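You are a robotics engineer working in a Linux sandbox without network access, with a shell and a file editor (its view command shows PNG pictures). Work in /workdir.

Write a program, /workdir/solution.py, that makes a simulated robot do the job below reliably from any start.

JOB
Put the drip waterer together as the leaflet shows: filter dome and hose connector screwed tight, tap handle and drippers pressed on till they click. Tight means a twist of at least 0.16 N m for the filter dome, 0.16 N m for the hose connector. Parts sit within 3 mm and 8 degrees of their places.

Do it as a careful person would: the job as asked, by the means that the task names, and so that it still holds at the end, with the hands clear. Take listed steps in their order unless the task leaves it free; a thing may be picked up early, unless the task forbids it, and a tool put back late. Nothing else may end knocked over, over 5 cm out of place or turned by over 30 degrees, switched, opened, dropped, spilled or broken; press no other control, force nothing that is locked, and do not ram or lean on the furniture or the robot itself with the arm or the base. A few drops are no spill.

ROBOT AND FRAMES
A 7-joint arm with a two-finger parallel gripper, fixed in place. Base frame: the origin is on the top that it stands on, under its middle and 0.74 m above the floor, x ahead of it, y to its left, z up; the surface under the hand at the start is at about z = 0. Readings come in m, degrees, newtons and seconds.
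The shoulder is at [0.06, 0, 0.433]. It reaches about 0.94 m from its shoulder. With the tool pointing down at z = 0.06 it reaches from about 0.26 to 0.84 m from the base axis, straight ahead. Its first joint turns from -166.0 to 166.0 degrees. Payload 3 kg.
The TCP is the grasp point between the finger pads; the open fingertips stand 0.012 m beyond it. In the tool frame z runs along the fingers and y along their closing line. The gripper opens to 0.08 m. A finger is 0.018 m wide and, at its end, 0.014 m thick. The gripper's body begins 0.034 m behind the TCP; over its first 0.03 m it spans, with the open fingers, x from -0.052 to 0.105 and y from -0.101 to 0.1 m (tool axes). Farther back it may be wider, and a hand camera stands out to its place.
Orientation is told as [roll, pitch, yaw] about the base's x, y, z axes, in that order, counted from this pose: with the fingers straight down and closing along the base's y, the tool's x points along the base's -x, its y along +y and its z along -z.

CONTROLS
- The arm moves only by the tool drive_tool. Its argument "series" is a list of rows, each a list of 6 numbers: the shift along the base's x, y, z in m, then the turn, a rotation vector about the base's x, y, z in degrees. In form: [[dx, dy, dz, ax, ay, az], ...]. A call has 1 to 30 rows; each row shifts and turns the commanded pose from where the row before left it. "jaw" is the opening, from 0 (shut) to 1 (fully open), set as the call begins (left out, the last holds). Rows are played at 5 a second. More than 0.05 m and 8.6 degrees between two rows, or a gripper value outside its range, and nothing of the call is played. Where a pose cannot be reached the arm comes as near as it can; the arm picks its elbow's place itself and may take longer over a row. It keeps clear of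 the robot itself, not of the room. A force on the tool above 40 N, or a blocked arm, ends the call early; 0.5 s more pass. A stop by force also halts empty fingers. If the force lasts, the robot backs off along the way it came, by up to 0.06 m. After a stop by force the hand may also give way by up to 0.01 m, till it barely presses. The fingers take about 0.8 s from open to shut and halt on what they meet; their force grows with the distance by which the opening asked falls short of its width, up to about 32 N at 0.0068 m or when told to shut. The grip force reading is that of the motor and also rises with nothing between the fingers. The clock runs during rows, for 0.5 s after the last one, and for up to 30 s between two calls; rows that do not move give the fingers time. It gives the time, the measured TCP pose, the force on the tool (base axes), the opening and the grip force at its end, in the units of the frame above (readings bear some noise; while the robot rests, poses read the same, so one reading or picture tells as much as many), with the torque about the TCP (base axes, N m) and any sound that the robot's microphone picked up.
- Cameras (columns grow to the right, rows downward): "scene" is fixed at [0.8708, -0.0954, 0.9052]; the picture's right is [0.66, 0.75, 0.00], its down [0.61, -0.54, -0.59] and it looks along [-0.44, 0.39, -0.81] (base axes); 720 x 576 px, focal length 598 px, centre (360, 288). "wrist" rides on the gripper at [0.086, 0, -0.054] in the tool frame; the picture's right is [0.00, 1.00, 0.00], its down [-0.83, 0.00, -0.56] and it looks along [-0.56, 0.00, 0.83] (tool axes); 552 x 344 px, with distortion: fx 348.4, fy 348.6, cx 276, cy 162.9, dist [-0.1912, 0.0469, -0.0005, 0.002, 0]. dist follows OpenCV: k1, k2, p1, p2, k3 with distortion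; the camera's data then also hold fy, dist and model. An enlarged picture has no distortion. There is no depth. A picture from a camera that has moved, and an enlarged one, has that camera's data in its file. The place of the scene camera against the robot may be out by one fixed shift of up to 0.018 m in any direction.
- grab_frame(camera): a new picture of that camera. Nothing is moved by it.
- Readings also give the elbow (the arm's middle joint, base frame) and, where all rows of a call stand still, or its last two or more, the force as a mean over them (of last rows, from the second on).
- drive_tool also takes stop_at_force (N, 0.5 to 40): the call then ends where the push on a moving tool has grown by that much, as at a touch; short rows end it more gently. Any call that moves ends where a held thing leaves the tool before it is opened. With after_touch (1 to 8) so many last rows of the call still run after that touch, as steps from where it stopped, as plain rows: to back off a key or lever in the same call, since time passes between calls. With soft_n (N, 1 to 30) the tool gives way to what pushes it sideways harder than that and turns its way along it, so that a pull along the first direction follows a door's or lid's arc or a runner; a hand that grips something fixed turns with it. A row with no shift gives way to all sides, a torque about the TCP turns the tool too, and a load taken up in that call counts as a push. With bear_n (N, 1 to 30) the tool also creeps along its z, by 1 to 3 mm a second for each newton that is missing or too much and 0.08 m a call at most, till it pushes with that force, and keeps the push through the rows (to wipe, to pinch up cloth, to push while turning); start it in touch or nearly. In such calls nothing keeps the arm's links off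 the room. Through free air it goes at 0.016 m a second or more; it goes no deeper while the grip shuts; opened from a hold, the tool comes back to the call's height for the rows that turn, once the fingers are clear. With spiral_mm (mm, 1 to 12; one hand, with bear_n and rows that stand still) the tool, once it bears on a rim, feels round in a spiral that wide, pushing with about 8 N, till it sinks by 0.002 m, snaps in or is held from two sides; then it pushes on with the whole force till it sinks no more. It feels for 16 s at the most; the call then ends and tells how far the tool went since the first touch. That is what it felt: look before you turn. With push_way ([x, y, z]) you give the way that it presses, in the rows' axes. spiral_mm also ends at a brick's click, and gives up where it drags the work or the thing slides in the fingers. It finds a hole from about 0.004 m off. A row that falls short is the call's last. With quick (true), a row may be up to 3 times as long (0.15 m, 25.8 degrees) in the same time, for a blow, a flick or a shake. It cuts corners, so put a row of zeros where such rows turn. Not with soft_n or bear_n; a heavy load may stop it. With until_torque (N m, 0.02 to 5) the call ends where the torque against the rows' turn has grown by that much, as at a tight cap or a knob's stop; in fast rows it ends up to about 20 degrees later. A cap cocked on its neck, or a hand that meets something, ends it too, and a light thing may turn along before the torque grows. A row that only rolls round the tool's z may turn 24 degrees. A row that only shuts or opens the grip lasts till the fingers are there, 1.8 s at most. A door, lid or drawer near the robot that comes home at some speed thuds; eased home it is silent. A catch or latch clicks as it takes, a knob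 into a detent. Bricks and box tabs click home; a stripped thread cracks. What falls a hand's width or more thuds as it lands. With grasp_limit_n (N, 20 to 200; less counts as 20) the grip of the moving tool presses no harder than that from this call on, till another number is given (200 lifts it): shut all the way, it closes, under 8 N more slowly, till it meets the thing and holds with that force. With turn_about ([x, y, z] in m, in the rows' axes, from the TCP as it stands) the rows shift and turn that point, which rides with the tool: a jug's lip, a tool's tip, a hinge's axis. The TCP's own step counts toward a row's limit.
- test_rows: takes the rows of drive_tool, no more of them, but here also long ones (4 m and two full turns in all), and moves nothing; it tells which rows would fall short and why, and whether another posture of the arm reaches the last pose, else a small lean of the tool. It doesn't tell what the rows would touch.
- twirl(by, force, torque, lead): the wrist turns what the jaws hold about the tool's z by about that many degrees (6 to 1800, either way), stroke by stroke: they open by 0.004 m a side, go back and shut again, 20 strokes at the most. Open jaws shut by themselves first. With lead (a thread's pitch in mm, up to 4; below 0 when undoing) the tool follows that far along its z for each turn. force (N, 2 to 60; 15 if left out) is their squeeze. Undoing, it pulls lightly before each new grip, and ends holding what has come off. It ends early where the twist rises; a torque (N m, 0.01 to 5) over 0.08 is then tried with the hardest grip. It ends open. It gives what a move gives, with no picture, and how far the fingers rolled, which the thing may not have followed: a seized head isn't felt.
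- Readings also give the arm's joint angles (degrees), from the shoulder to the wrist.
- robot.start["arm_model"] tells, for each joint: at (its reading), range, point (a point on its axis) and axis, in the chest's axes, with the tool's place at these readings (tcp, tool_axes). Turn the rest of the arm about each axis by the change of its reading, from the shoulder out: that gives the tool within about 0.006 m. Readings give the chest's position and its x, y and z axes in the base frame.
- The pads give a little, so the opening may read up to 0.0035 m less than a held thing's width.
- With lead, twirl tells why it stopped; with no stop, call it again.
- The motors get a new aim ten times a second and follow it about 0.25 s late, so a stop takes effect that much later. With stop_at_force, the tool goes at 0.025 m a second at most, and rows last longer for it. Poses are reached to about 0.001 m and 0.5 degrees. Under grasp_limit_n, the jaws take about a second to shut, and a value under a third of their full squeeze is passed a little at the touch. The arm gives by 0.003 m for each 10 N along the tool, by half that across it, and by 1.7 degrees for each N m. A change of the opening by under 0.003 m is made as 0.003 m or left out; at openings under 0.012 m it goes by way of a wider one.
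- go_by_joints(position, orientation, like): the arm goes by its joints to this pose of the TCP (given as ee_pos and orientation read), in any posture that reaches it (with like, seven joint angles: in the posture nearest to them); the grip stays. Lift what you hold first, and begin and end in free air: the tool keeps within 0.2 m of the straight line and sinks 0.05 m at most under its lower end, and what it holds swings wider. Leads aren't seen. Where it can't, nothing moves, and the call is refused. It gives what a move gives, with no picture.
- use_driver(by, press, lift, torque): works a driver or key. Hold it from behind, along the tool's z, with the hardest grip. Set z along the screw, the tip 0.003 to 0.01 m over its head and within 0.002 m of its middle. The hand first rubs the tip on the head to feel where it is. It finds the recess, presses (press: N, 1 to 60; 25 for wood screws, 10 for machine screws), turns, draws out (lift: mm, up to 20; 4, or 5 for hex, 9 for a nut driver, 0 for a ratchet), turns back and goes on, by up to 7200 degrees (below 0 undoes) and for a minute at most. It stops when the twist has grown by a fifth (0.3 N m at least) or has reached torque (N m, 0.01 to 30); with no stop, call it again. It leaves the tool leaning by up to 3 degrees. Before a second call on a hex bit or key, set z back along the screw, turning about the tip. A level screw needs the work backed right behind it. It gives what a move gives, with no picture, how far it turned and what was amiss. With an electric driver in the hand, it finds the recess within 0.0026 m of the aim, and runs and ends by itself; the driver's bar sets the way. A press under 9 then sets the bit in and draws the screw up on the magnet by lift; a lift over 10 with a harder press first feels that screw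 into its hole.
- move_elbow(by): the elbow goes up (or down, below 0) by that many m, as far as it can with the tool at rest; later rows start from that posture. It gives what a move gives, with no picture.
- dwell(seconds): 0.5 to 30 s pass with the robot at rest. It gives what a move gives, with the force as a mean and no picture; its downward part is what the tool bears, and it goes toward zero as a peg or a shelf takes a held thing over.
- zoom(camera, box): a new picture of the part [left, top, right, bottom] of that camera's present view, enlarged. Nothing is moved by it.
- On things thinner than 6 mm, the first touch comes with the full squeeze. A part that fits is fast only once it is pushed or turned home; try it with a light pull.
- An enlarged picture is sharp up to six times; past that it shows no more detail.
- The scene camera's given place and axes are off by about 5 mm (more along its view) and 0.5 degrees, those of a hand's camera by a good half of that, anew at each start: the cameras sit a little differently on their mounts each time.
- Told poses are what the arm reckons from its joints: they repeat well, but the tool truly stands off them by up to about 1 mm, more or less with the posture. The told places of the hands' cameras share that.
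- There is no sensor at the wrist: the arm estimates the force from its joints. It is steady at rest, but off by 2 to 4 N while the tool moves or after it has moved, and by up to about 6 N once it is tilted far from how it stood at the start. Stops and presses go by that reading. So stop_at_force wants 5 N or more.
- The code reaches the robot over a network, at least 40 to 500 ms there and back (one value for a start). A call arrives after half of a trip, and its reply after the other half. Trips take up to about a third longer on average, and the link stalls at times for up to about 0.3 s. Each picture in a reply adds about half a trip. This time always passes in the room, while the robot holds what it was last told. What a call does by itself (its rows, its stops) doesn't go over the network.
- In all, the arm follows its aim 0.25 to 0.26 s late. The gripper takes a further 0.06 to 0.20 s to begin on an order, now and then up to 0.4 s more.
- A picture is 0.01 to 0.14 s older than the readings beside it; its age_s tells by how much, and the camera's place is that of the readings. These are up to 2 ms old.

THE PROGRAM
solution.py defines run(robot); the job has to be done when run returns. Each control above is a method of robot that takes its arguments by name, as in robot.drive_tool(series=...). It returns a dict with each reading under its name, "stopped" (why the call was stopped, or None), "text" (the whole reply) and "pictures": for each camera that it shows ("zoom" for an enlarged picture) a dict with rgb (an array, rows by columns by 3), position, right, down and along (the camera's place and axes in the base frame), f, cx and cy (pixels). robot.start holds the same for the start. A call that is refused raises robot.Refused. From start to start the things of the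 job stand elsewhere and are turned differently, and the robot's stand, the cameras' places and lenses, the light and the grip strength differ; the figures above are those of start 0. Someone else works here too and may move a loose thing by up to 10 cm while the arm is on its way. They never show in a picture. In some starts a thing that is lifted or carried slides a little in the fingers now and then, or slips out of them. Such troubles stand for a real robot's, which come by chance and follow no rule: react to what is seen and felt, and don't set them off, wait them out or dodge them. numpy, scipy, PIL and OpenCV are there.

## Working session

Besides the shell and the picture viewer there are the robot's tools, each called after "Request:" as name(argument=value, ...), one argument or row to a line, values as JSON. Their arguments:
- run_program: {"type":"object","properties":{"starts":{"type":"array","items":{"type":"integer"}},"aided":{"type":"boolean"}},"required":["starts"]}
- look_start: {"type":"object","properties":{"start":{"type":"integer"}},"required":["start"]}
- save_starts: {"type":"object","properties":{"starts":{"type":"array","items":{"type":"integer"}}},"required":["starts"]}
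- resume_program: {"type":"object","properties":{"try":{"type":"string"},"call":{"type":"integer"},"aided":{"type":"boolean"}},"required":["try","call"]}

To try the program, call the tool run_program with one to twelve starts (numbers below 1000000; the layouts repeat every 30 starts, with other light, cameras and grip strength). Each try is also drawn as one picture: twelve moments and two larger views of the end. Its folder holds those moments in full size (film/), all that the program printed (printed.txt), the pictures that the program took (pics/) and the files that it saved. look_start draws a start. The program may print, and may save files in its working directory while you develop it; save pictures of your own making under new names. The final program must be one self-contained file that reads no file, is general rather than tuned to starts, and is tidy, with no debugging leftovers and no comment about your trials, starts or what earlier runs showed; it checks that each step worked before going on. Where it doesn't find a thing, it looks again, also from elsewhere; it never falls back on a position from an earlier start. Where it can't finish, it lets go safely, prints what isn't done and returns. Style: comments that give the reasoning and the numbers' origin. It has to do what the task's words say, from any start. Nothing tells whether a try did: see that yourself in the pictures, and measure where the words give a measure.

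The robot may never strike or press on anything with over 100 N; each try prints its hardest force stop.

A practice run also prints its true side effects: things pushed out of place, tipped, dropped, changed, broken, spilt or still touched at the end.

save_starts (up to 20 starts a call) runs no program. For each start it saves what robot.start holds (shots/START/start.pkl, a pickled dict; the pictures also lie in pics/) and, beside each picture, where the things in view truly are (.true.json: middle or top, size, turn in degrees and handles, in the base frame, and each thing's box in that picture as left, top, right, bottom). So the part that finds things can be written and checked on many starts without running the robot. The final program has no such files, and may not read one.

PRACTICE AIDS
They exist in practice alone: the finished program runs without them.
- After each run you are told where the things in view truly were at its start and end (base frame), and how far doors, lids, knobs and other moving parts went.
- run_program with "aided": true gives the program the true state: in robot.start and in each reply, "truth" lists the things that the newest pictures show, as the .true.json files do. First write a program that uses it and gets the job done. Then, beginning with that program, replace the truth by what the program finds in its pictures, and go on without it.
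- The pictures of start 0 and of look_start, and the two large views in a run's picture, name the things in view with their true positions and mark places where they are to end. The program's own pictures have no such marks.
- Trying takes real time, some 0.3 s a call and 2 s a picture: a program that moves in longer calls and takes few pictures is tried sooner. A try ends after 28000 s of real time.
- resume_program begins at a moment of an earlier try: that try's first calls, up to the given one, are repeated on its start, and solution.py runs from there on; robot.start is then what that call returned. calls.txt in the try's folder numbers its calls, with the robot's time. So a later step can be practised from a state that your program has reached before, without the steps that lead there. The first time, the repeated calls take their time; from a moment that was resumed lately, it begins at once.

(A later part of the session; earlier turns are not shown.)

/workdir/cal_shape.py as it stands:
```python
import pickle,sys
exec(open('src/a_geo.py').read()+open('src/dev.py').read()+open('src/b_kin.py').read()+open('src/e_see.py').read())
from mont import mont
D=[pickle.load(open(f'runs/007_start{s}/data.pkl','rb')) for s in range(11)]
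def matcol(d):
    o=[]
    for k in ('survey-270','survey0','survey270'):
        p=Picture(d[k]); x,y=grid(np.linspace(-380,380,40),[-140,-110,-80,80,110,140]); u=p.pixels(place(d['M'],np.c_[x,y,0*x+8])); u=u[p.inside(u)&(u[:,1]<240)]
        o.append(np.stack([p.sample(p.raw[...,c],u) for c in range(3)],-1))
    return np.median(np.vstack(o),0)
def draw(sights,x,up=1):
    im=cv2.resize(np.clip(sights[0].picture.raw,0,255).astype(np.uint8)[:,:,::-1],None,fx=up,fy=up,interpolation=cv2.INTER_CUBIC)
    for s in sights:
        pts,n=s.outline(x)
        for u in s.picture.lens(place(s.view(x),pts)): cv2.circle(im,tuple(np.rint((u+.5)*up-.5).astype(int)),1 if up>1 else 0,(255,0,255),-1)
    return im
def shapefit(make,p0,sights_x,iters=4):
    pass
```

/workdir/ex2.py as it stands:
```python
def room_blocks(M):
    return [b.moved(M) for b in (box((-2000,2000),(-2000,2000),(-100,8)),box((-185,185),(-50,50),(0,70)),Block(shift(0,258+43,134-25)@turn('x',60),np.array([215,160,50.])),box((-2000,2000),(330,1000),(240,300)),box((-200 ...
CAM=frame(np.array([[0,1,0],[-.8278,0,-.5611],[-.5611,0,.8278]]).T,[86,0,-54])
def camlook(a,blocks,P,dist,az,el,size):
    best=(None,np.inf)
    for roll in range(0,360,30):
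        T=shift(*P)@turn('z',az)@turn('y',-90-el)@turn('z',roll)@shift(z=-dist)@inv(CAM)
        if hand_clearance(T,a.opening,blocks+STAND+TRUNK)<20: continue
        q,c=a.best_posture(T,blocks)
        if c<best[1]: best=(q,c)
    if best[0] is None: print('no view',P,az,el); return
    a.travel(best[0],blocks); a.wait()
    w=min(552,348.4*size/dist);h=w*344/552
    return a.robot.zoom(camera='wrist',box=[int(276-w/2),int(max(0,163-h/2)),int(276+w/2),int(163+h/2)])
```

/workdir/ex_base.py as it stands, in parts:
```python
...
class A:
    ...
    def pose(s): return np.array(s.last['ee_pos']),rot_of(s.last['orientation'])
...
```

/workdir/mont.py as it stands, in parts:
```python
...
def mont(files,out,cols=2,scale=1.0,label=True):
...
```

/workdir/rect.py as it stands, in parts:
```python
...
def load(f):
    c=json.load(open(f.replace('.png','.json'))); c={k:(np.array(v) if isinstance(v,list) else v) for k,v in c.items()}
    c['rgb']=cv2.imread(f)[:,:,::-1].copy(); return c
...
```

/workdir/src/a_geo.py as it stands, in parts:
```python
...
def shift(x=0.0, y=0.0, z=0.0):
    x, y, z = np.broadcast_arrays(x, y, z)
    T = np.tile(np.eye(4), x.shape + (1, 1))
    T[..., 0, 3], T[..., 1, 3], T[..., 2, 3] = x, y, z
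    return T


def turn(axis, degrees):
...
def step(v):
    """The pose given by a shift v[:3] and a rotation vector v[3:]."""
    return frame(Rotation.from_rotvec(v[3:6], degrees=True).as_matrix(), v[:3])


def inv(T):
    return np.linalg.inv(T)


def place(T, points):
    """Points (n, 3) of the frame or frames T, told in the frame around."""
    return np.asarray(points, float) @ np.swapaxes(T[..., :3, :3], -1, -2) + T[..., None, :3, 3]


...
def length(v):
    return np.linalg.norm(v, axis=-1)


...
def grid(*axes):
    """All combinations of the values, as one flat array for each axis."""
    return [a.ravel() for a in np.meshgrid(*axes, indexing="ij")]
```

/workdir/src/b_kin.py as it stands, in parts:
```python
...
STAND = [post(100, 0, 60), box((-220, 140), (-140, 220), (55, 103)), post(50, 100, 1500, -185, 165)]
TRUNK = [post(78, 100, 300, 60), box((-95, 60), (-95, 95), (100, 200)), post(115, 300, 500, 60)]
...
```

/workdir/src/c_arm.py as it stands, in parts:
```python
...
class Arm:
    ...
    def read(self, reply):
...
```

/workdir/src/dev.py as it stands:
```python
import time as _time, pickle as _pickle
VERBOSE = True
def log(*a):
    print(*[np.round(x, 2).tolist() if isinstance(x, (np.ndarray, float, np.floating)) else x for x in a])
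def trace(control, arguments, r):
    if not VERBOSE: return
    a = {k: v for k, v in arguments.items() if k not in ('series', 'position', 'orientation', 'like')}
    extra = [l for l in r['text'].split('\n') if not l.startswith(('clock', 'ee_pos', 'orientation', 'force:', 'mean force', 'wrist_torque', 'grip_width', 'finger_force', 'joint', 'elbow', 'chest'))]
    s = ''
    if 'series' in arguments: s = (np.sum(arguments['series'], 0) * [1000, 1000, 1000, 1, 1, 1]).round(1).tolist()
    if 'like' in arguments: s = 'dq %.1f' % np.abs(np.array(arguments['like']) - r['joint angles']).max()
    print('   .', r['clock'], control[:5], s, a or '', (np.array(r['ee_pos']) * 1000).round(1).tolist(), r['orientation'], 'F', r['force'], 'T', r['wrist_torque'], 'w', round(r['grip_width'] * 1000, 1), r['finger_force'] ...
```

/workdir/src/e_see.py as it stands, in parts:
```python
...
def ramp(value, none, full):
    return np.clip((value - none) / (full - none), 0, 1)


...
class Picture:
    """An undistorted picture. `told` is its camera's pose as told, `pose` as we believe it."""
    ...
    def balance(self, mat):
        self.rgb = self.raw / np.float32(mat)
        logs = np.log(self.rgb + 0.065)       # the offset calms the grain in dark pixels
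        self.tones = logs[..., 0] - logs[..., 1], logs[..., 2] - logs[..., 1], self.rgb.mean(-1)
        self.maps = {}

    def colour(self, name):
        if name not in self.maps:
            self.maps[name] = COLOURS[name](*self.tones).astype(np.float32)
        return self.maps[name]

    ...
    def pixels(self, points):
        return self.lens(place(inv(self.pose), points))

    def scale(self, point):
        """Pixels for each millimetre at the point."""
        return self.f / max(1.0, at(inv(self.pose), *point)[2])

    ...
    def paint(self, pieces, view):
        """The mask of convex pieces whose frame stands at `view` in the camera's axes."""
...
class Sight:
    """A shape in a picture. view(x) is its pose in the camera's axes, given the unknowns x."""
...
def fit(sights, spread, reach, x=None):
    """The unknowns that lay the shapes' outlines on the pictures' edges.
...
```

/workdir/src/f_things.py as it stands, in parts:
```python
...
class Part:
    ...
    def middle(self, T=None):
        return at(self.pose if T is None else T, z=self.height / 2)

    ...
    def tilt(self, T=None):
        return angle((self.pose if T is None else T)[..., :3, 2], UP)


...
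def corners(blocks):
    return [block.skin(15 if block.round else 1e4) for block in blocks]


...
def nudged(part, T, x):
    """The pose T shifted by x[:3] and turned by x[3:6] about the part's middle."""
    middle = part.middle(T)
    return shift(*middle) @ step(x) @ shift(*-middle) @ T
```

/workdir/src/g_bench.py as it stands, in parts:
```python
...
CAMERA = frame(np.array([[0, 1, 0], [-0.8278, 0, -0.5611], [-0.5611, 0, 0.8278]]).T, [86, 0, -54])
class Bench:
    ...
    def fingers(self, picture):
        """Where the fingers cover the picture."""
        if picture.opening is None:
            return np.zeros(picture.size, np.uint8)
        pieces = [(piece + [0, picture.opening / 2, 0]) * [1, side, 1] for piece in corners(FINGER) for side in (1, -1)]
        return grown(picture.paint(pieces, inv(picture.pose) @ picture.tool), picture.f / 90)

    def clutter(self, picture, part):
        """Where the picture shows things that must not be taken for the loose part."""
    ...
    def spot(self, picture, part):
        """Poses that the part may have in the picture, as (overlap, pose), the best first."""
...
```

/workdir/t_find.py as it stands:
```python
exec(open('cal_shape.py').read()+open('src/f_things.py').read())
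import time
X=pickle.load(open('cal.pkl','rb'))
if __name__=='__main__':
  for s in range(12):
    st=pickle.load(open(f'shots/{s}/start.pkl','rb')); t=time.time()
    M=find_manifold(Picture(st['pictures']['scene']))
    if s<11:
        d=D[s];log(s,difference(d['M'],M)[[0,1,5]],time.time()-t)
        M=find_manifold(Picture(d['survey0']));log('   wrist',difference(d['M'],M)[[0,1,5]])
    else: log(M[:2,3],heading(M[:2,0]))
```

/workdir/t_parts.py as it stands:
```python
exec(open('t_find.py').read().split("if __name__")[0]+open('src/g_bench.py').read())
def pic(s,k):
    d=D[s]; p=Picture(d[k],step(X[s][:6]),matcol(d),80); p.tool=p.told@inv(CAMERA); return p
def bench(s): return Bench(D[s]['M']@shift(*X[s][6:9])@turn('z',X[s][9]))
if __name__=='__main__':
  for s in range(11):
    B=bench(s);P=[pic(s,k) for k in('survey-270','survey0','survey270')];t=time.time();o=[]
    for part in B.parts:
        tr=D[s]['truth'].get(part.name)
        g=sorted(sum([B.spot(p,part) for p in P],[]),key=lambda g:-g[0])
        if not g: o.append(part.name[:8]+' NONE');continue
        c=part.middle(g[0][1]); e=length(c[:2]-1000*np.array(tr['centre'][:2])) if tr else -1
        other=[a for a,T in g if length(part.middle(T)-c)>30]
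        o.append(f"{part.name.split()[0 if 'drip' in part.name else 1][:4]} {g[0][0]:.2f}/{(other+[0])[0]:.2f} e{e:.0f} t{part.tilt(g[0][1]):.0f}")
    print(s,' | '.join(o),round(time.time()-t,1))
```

```bash
cd /workdir; cat > t_close.py <<'EOF'
exec(open('t_parts.py').read().split("if __name__")[0])
def close(s,part,B,spread=[3,3,1.5,3,3,8]):
    if part.name not in D[s]: return None
    p=pic(s,part.name); c=1000*np.array(D[s]['truth'][part.name]['centre'])
    g=[g for g in B.spot(p,part) if length(part.middle(g[1])-c)<25]
    if not g: return None
    T=g[0][1]
    S=[Sight(p,[part.points] if part.convex else part.pieces,part.colour,lambda x:inv(p.pose)@nudged(part,T,x),B.clutter(p,part))]
    x,sd=fit(S,spread,3)
    return S,x,nudged(part,T,x),g[0][0],c
if __name__=='__main__':
  ims=[]
  for s in map(int,sys.argv[1:]):
    B=bench(s)
    for part in B.parts:
        r=close(s,part,B)
        if r is None: ims.append(np.zeros((260,260,3),np.uint8));continue
        S,x,T,ov,c=r; im=draw(S,x,1); u=S[0].picture.pixels(part.middle(T)[None])[0]; h=int(1.25*max(part.radius,part.height/2+4)*S[0].picture.scale(c))
        up=260/(2*h); im=draw(S,x,up); im=cv2.getRectSubPix(im,(260,260),tuple(map(float,u*up)))
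        cv2.putText(im,f'{s} ov{ov:.2f} sup{S[0].support:.2f} t{part.tilt(T):.0f}',(3,14),0,.45,(0,255,255),1); ims.append(im)
  mont(ims,'v/a.png',6)
EOF
python t_close.py 1 6
```

```text
Traceback (most recent call last):
  File "/workdir/t_close.py", line 1, in <module>
    exec(open('t_parts.py').read().split("if __name__")[0])
    ~~~~^^^^^^^^^^^^^^^^^^^^^^^^^^^^^^^^^^^^^^^^^^^^^^^^^^^
  File "<string>", line 1
    exec(open('t_find.py').read().split("
                                        ^
SyntaxError: unterminated string literal (detected at line 1)
```

View /workdir/v/a.png

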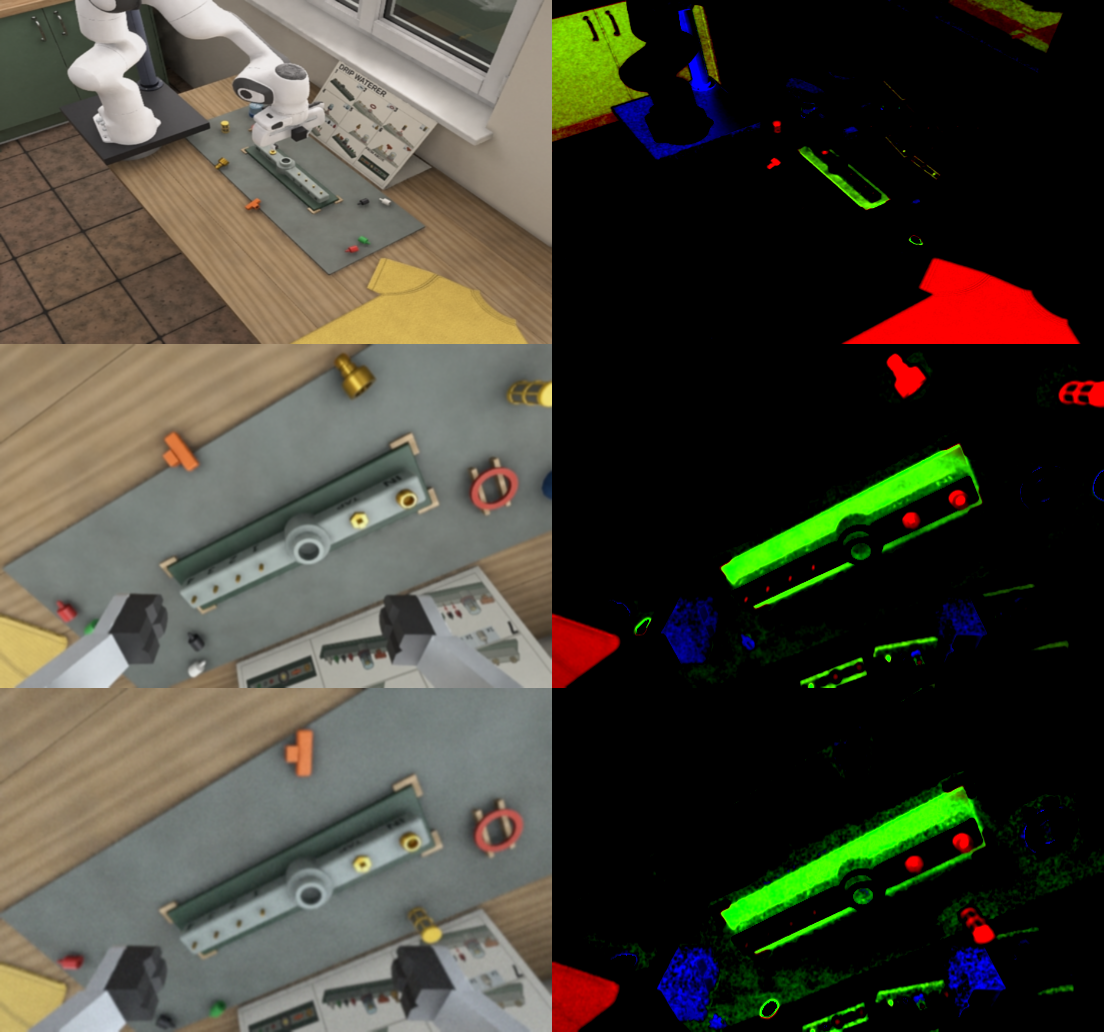

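```bash
cd /workdir; cat > off.py <<'EOF'
# offline helpers: exec(open('off.py').read())
exec(open('cal_shape.py').read()+open('src/f_things.py').read()+open('src/g_bench.py').read())
import time
X=pickle.load(open('cal.pkl','rb'))
MATS=[matcol(d) for d in D]
def pic(s,k):
    d=D[s]; p=Picture(d[k],step(X[s][:6]),MATS[s],80); p.tool=p.told@inv(CAMERA); return p
def bench(s): return Bench(D[s]['M']@shift(*X[s][6:9])@turn('z',X[s][9]))
def crop(S,x,part,T,size=260,text=''):
    p=S[0].picture; c=part.middle(T); u=p.pixels(c[None])[0]; h=int(1.25*max(part.radius,part.height/2+4)*p.scale(c))
    up=size/(2*h); im=cv2.getRectSubPix(draw(S,x,up),(size,size),tuple(map(float,u*up)))
    cv2.putText(im,text,(3,14),0,.45,(0,255,255),1); return im
def close(s,part,B,spread=[3,3,1.5,3,3,8]):
    if part.name not in D[s]: return None
    p=pic(s,part.name); c=1000*np.array(D[s]['truth'][part.name]['centre'])
    g=[g for g in B.spot(p,part) if length(part.middle(g[1])-c)<25]
    if not g: return None
    T=g[0][1]
    S=[Sight(p,[part.points] if part.convex else part.pieces,part.colour,lambda x:inv(p.pose)@nudged(part,T,x),B.clutter(p,part))]
    x,sd=fit(S,spread,3)
    return S,x,nudged(part,T,x),g[0][0],c
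EOF
cat > t_close.py <<'EOF'
exec(open('off.py').read())
ims=[]
for s in map(int,sys.argv[1:]):
    B=bench(s)
    for part in B.parts:
        r=close(s,part,B)
        if r is None: ims.append(np.zeros((260,260,3),np.uint8));continue
        S,x,T,ov,c=r
        ims.append(crop(S,x,part,T,text=f'{s} ov{ov:.2f} sup{S[0].support:.2f} t{part.tilt(T):.0f}'))
mont(ims,'v/a.png',6)
EOF
rm v/a.png; python t_close.py 1 6
```

```text
(no output)
```

View /workdir/v/a.png

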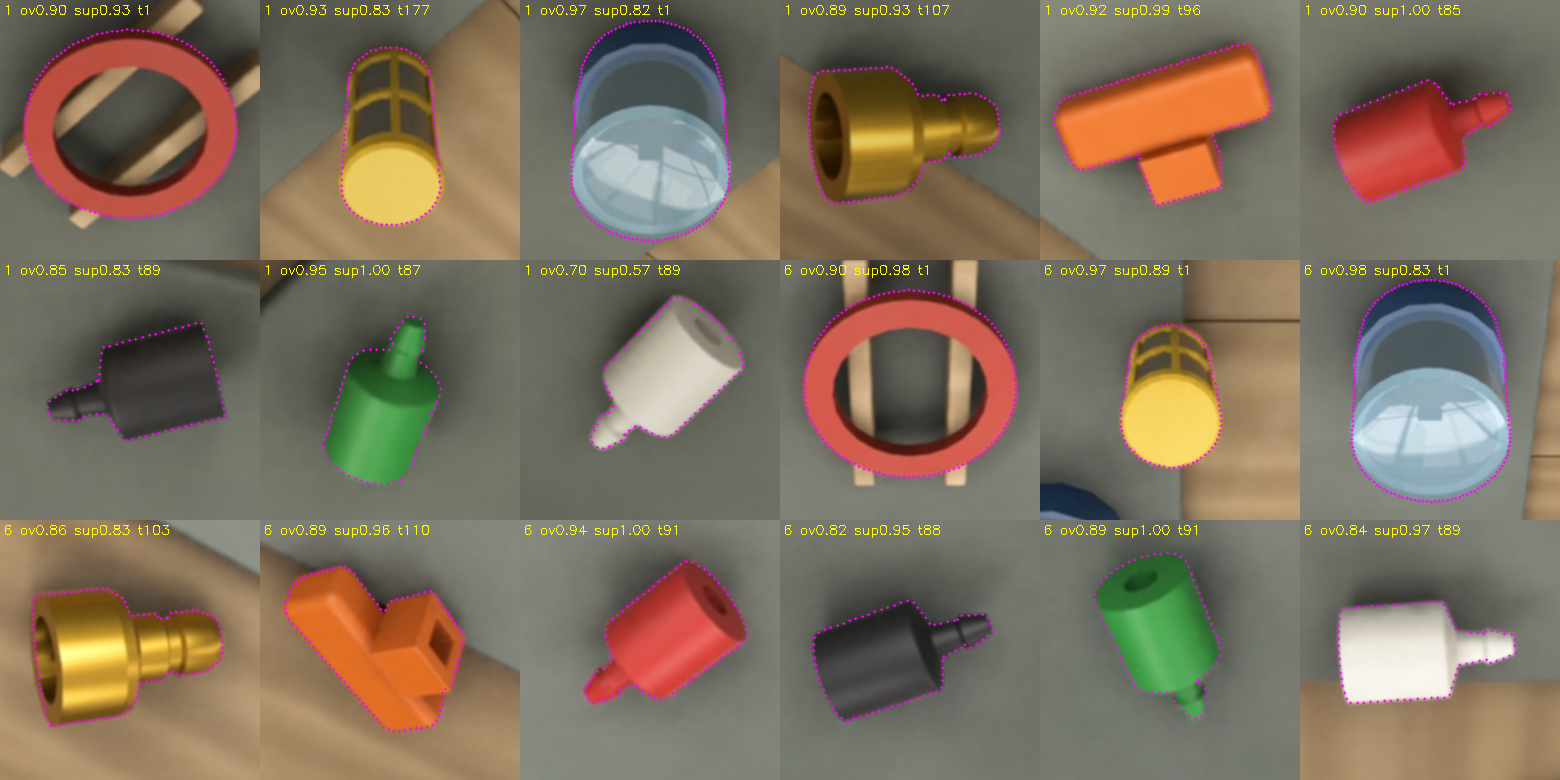

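```bash
cd /workdir; cat > t1.py <<'EOF'
exec(open('off.py').read())
st={}
for s in range(11):
    B=bench(s);o=[]
    for part in B.parts:
        r=close(s,part,B)
        if r is None: o.append('-');continue
        S,x,T,ov,c=r;p=S[0].picture
        m=cv2.erode(p.paint(part.pieces,inv(p.pose)@T),np.ones((5,5)))>0
        if part.name in('filter cartridge',): m&=p.colour('yellow')>.5
        st.setdefault(part.name,[]).append([np.percentile(t[m],[5,50,95]) for t in p.tones])
        tr=D[s]['truth'][part.name]
        o.append(f"{ov:.2f} {S[0].support:.2f} e{length((part.middle(T)-c)[:2]):.1f} z{(part.middle(T)-c)[2]:+.1f} t{part.tilt(T)-tr['tilt']:+.0f}")
    print(s,'|'.join(o))
for n,v in st.items():
    v=np.array(v); print(n,*[f"{k}: {v[:,i,0].min():.2f} [{v[:,i,1].min():.2f} {v[:,i,1].max():.2f}] {v[:,i,2].max():.2f}" for i,k in enumerate('abv')],sep='  ')
print(np.array(st['white dripper']).round(2).reshape(-1,9))
EOF
python t1.py
```

```text
0 0.91 0.97 e1.3 z-1.3 t+1|0.98 0.96 e1.7 z-1.0 t+0|0.98 0.84 e1.0 z-1.9 t+1|0.89 0.97 e0.4 z+0.3 t-2|0.94 1.00 e0.7 z+0.6 t-0|0.87 1.00 e0.6 z-0.6 t-2|0.91 0.99 e0.2 z+0.2 t+0|0.89 0.95 e0.7 z-0.0 t+0|0.55 0.18 e3.5 z+0.0 t-1
1 0.90 0.93 e0.8 z-0.6 t+1|0.93 0.83 e4.3 z-7.6 t+177|0.97 0.82 e0.2 z-1.9 t+1|0.89 0.93 e0.4 z+1.3 t-2|0.92 0.99 e0.3 z+0.2 t-1|0.90 1.00 e0.8 z+0.2 t-2|0.85 0.83 e0.9 z-0.1 t+1|0.95 1.00 e0.2 z-0.0 t+0|0.70 0.57 e0.4 z+1.1 t+1
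2 0.90 0.94 e0.7 z-1.6 t+1|0.97 0.86 e0.5 z-0.9 t+0|0.95 0.73 e3.4 z-3.7 t+3|0.82 0.91 e1.6 z+0.3 t+2|0.98 0.98 e1.4 z-0.3 t-0|0.94 0.96 e1.3 z+0.2 t-2|0.67 0.82 e1.1 z-0.5 t+0|0.91 0.97 e1.6 z-0.0 t-1|0.78 0.76 e1.5 z-0.0 t-3
3 0.90 0.98 e0.7 z-1.0 t+1|0.97 0.88 e0.6 z-1.2 t+0|0.98 0.87 e0.7 z-1.3 t+2|0.80 0.82 e2.9 z-0.5 t+3|0.87 0.99 e0.8 z+0.2 t+1|0.89 0.91 e4.6 z-0.6 t-2|0.89 0.95 e5.0 z-0.9 t-4|0.94 1.00 e1.8 z+0.6 t-4|0.72 0.61 e3.5 z+0.0 t+1
4 0.90 0.95 e0.1 z-0.8 t+1|0.97 0.88 e1.0 z-0.8 t+0|0.98 0.91 e1.2 z-1.5 t+2|0.84 0.86 e0.1 z+0.8 t-1|0.87 0.99 e0.3 z+1.1 t+2|0.91 0.89 e0.8 z-0.5 t+2|0.87 0.95 e0.1 z-0.5 t-0|0.92 0.99 e0.5 z+0.9 t+1|0.75 0.74 e0.6 z+0.0 t-2
5 0.90 0.99 e0.6 z-1.1 t+1|0.97 0.85 e1.4 z-1.1 t+0|0.97 0.89 e0.8 z-2.4 t+0|0.87 0.87 e0.5 z+0.8 t-2|0.89 0.94 e0.9 z-0.3 t-1|0.95 1.00 e0.3 z-0.1 t-1|0.80 1.00 e0.9 z-0.1 t+0|0.93 0.97 e1.1 z+0.6 t+0|0.77 0.81 e0.6 z+1.0 t-1
6 0.90 0.98 e0.4 z-0.9 t+1|0.97 0.89 e0.4 z-0.3 t+1|0.98 0.83 e0.5 z-1.8 t+1|0.86 0.83 e1.1 z+0.6 t-6|0.89 0.96 e0.9 z-1.9 t-3|0.94 1.00 e1.1 z+0.3 t+1|0.82 0.95 e1.1 z-1.1 t-2|0.89 1.00 e1.6 z-0.2 t+1|0.84 0.97 e1.0 z+0.5 t-1
7 0.90 0.90 e1.3 z-1.6 t+2|0.98 0.90 e1.9 z-1.1 t+0|0.97 0.82 e0.8 z-2.2 t+0|0.84 0.77 e0.2 z+1.1 t-2|0.87 0.76 e0.6 z-1.5 t+0|0.87 0.99 e0.6 z+0.0 t-1|0.84 0.91 e1.2 z-0.9 t+0|0.72 1.00 e0.5 z+0.4 t+2|0.89 0.84 e1.5 z+2.1 t-1
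8 0.90 0.98 e1.4 z-1.0 t+1|0.96 0.94 e1.1 z+0.4 t+2|0.97 0.85 e1.1 z-1.6 t+1|0.82 0.80 e1.2 z+0.8 t-3|0.90 1.00 e1.1 z-0.3 t-2|0.93 1.00 e1.3 z-0.2 t-1|0.87 0.97 e1.4 z-1.8 t-1|0.92 0.97 e0.5 z-0.1 t+0|0.73 0.77 e1.4 z+0.4 t-0
9 0.90 0.94 e0.4 z-1.2 t+1|0.97 0.97 e0.6 z+0.3 t+1|0.97 0.86 e0.6 z-2.3 t+0|0.85 0.83 e0.5 z-0.2 t+1|0.85 0.87 e1.0 z-0.1 t-3|0.93 0.99 e1.5 z+0.2 t-1|0.90 0.89 e0.2 z-1.4 t+1|0.82 1.00 e1.5 z-0.2 t+2|0.82 0.98 e1.0 z+0.8 t+2
10 0.90 0.96 e0.2 z-0.8 t+1|0.99 0.76 e1.7 z-0.6 t+0|0.98 0.87 e0.2 z-1.7 t+1|0.90 0.82 e1.0 z+0.5 t+1|0.97 1.00 e1.7 z+0.2 t-1|0.91 0.99 e1.2 z+0.5 t-1|0.92 0.97 e0.8 z+0.2 t-0|0.91 0.99 e0.5 z+0.6 t+1|0.79 0.76 e1.1 z-0.7 t-4
sealing ring  a: 0.74 [0.78 0.88] 1.00  b: -0.21 [-0.10 -0.07] -0.05  v: 0.31 [0.88 1.15] 1.19
filter cartridge  a: 0.09 [0.12 0.21] 0.28  b: -1.19 [-0.95 -0.57] -0.54  v: 0.51 [0.92 1.48] 1.54
filter dome  a: -0.43 [-0.15 -0.13] -0.05  b: 0.08 [0.14 0.15] 0.44  v: 0.37 [0.86 1.32] 1.80
hose connector  a: 0.06 [0.27 0.43] 0.73  b: -2.30 [-1.15 -0.93] -0.38  v: 0.22 [0.53 0.94] 1.87
tap handle  a: 0.51 [0.56 0.74] 1.03  b: -0.98 [-0.86 -0.38] -0.25  v: 0.34 [0.59 1.22] 1.30
red dripper  a: 0.74 [0.98 1.07] 1.26  b: -0.12 [-0.04 -0.01] 0.03  v: 0.32 [0.72 0.94] 1.10
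black dripper  a: -0.02 [0.03 0.04] 0.08  b: -0.00 [0.06 0.08] 0.10  v: 0.21 [0.34 0.52] 0.78
green dripper  a: -0.89 [-0.76 -0.65] -0.50  b: -0.71 [-0.62 -0.55] -0.41  v: 0.33 [0.55 0.83] 1.07
white dripper  a: -0.01 [0.03 0.05] 0.06  b: -0.01 [0.01 0.03] 0.08  v: 0.85 [1.48 1.91] 2.05
[[-0.01  0.04  0.05 -0.01  0.01  0.02  0.85  1.48  1.74]
 [ 0.03  0.04  0.06 -0.01  0.03  0.05  0.98  1.57  1.74]
 [ 0.04  0.05  0.06  0.    0.02  0.04  1.09  1.67  1.88]
 [ 0.04  0.05  0.06 -0.01  0.01  0.02  0.94  1.71  1.86]
 [ 0.01  0.04  0.04 -0.    0.02  0.08  0.92  1.6   1.69]
 [ 0.04  0.05  0.06 -0.    0.01  0.02  1.05  1.58  1.78]
 [ 0.03  0.04  0.05 -0.    0.03  0.05  1.2   1.82  1.91]
 [ 0.05  0.05  0.05 -0.    0.02  0.04  1.19  1.82  1.98]
 [ 0.04  0.05  0.06 -0.01  0.01  0.01  0.95  1.5   1.68]
 [ 0.04  0.05  0.05 -0.01  0.01  0.02  1.17  1.91  2.05]
 [ 0.02  0.03  0.05 -0.01  0.02  0.05  1.1   1.73  1.84]]
```

```bash
cd /workdir; cat >> src/g_bench.py <<'EOF'

    def mat_colour(self, picture):
        """The mat's colour in the picture, or None where little of it shows."""
        u, v = grid(np.arange(4, picture.size[1], 8), np.arange(4, picture.size[0], 8))
        rays = np.c_[(np.c_[u, v] - picture.centre) / picture.f, np.ones(len(u))] @ picture.pose[:3, :3].T
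        points = picture.pose[:3, 3] + rays * ((MAT_TOP - picture.pose[2, 3]) / np.minimum(rays[:, 2], -1e-3))[:, None]
        view = inv(picture.pose)
        covered = self.fingers(picture) | picture.paint(corners(STAND + TRUNK), view)
        covered |= picture.paint(corners([BASE_PLATE] + BODY + LEAFLET), view @ self.manifold)
        x, y = place(inv(self.manifold), points).T[:2]
        bare = (np.abs(x) < 390) & (np.abs(y - 5) < 155) & (covered[v, u] == 0)
        return np.median(picture.raw[v[bare], u[bare]], 0) if bare.mean() > 0.12 else None
EOF
python - <<'EOF'
s=open('/workdir/off.py').read()
s=s.replace("p.tool=p.told@inv(CAMERA); return p","p.tool=p.told@inv(CAMERA); m=bench(s).mat_colour(p)\n    if m is not None: p.balance(m)\n    p.m=m; return p")
open('/workdir/off.py','w').write(s)
EOF
cat > t1.py <<'EOF'
exec(open('off.py').read())
COLOURS['white']=lambda a,b,v: np.minimum(ramp(v+6*np.minimum(a,0.05),1.15,1.55),ramp(np.hypot(a-0.03,b-0.02),0.14,0.08))
ims=[]
for s in (0,1,3,4,9,10):
    p=pic(s,'white dripper');log(s,MATS[s],p.m)
    ims+=[np.clip(p.raw,0,255).astype(np.uint8)[:,:,::-1],np.uint8(255*np.dstack([p.colour('black'),p.colour('white'),p.colour('white')]))]
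mont(ims,'v/a.png',4,0.6)
EOF
python t1.py
```

```text
0 [121.75, 126.87000274658203, 121.55000305175781] [101.12000274658203, 106.5199966430664, 101.94000244140625]
1 [126.55999755859375, 127.63999938964844, 113.12999725341797] [105.27999877929688, 106.98999786376953, 95.2699966430664]
3 [115.58999633789062, 122.33999633789062, 118.4800033569336] [106.69000244140625, 113.29000091552734, 109.5199966430664]
4 [153.3699951171875, 154.86000061035156, 141.38999938964844] [138.33999633789062, 139.55999755859375, 127.19000244140625]
9 [113.75, 115.0, 107.3499984741211] [113.95999908447266, 116.12000274658203, 108.79000091552734]
10 [138.33999633789062, 141.8000030517578, 134.3300018310547] [135.24000549316406, 139.91000366210938, 132.6999969482422]
```

View /workdir/v/a.png

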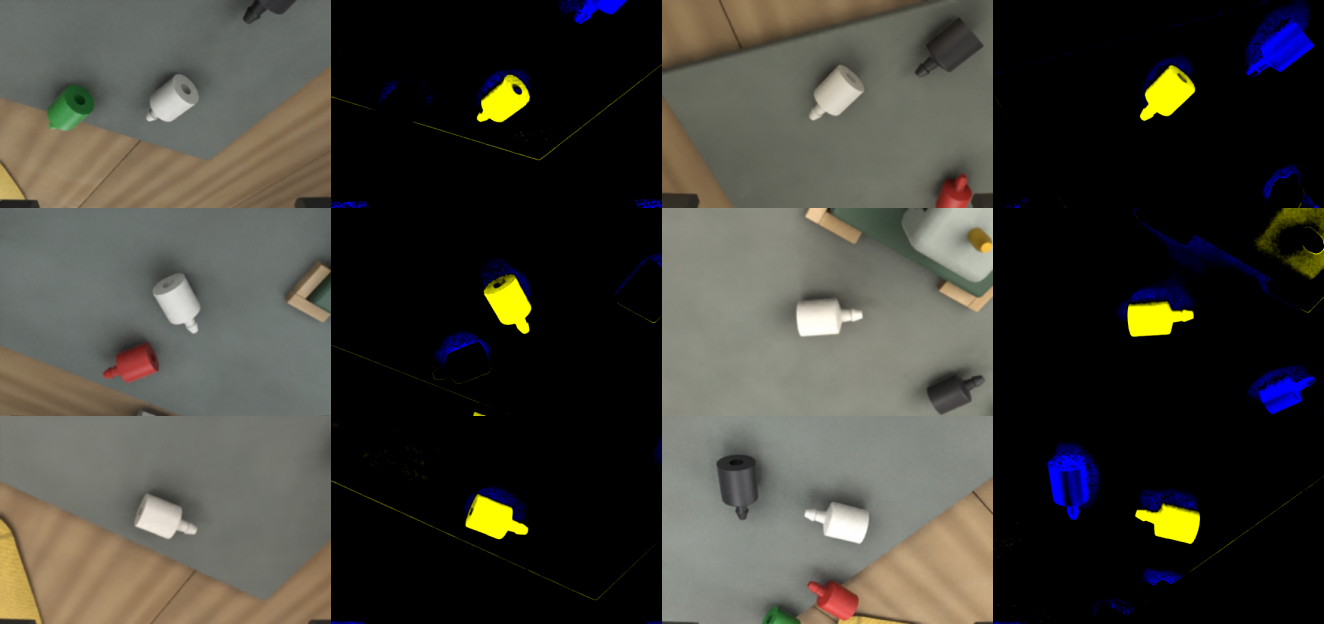

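```bash
cd /workdir; for r in 002 003 004 005 006; do ls runs/${r}_start0/pics | grep -c zoom; done; python - <<'EOF'
import json,glob
for f in sorted(glob.glob('/workdir/runs/00[3-6]_start0/pics/*zoom*.json'))[::4][:14]:
    if 'true' in f: continue
    j=json.load(open(f)); print(f[14:],{k:v for k,v in j.items() if k in('f','cx','cy','along','width','height','size','age_s')})
print(j)
EOF
grep -n "zoom" ex2.py ex_base.py | head
```

```text
20
10
24
28
24
003_start0/pics/003_zoom.json {'along': [-0.4396, 0.3892, -0.8095], 'f': 1570.2, 'cx': 551.8, 'cy': 328.7, 'age_s': 0.095}
003_start0/pics/015_zoom.json {'along': [0.562, -0.0036, -0.8271], 'f': 583.9, 'cx': 321.9, 'cy': 107.0, 'age_s': 0.024}
004_start0/pics/019_zoom.json {'along': [-0.0014, 0.6451, -0.7642], 'f': 1087.0, 'cx': 273.2, 'cy': 174.5, 'age_s': 0.025}
004_start0/pics/033_zoom.json {'along': [0.0021, -0.0043, -1.0], 'f': 1086.3, 'cx': 279.8, 'cy': 169.5, 'age_s': 0.04}
004_start0/pics/047_zoom.json {'along': [-0.001, -0.0007, -1.0], 'f': 1087.0, 'cx': 279.6, 'cy': 175.9, 'age_s': 0.024}
005_start0/pics/016_zoom.json {'along': [-0.2626, 0.7213, -0.6409], 'f': 1241.0, 'cx': 274.5, 'cy': 180.2, 'age_s': 0.046}
005_start0/pics/031_zoom.json {'along': [0.4343, 0.4014, -0.8064], 'f': 1643.6, 'cx': 1580.2, 'cy': -689.9, 'age_s': 0.043}
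005_start0/pics/046_zoom.json {'along': [0.0002, 0.9076, -0.4199], 'f': 1192.6, 'cx': 281.8, 'cy': 177.9, 'age_s': 0.021}
006_start0/pics/014_zoom.json {'along': [-0.0017, 0.0041, -1.0], 'f': 1368.3, 'cx': 278.3, 'cy': 174.8, 'age_s': 0.046}
006_start0/pics/039_zoom.json {'along': [0.6001, 0.5554, -0.5757], 'f': 1368.3, 'cx': 278.3, 'cy': 174.8, 'age_s': 0.036}
006_start0/pics/057_zoom.json {'along': [-0.0013, 0.9267, -0.3759], 'f': 1080.7, 'cx': 278.0, 'cy': 174.3, 'age_s': 0.034}
{'position': [0.3599, 0.1247, 0.1299], 'right': [-0.4988, 0.3252, 0.8034], 'down': [0.8667, 0.1885, 0.4618], 'along': [-0.0013, 0.9267, -0.3759], 'f': 1080.7, 'cx': 278.0, 'cy': 174.3, 'age_s': 0.034}
ex2.py:14:    return a.robot.zoom(camera='wrist',box=[int(276-w/2),int(max(0,163-h/2)),int(276+w/2),int(163+h/2)])
ex_base.py:19:    def zoomat(s,cam,P,size):
ex_base.py:27:        return s.r.zoom(camera=cam,box=[int(l),int(t),int(l+w),int(t+h)])
```

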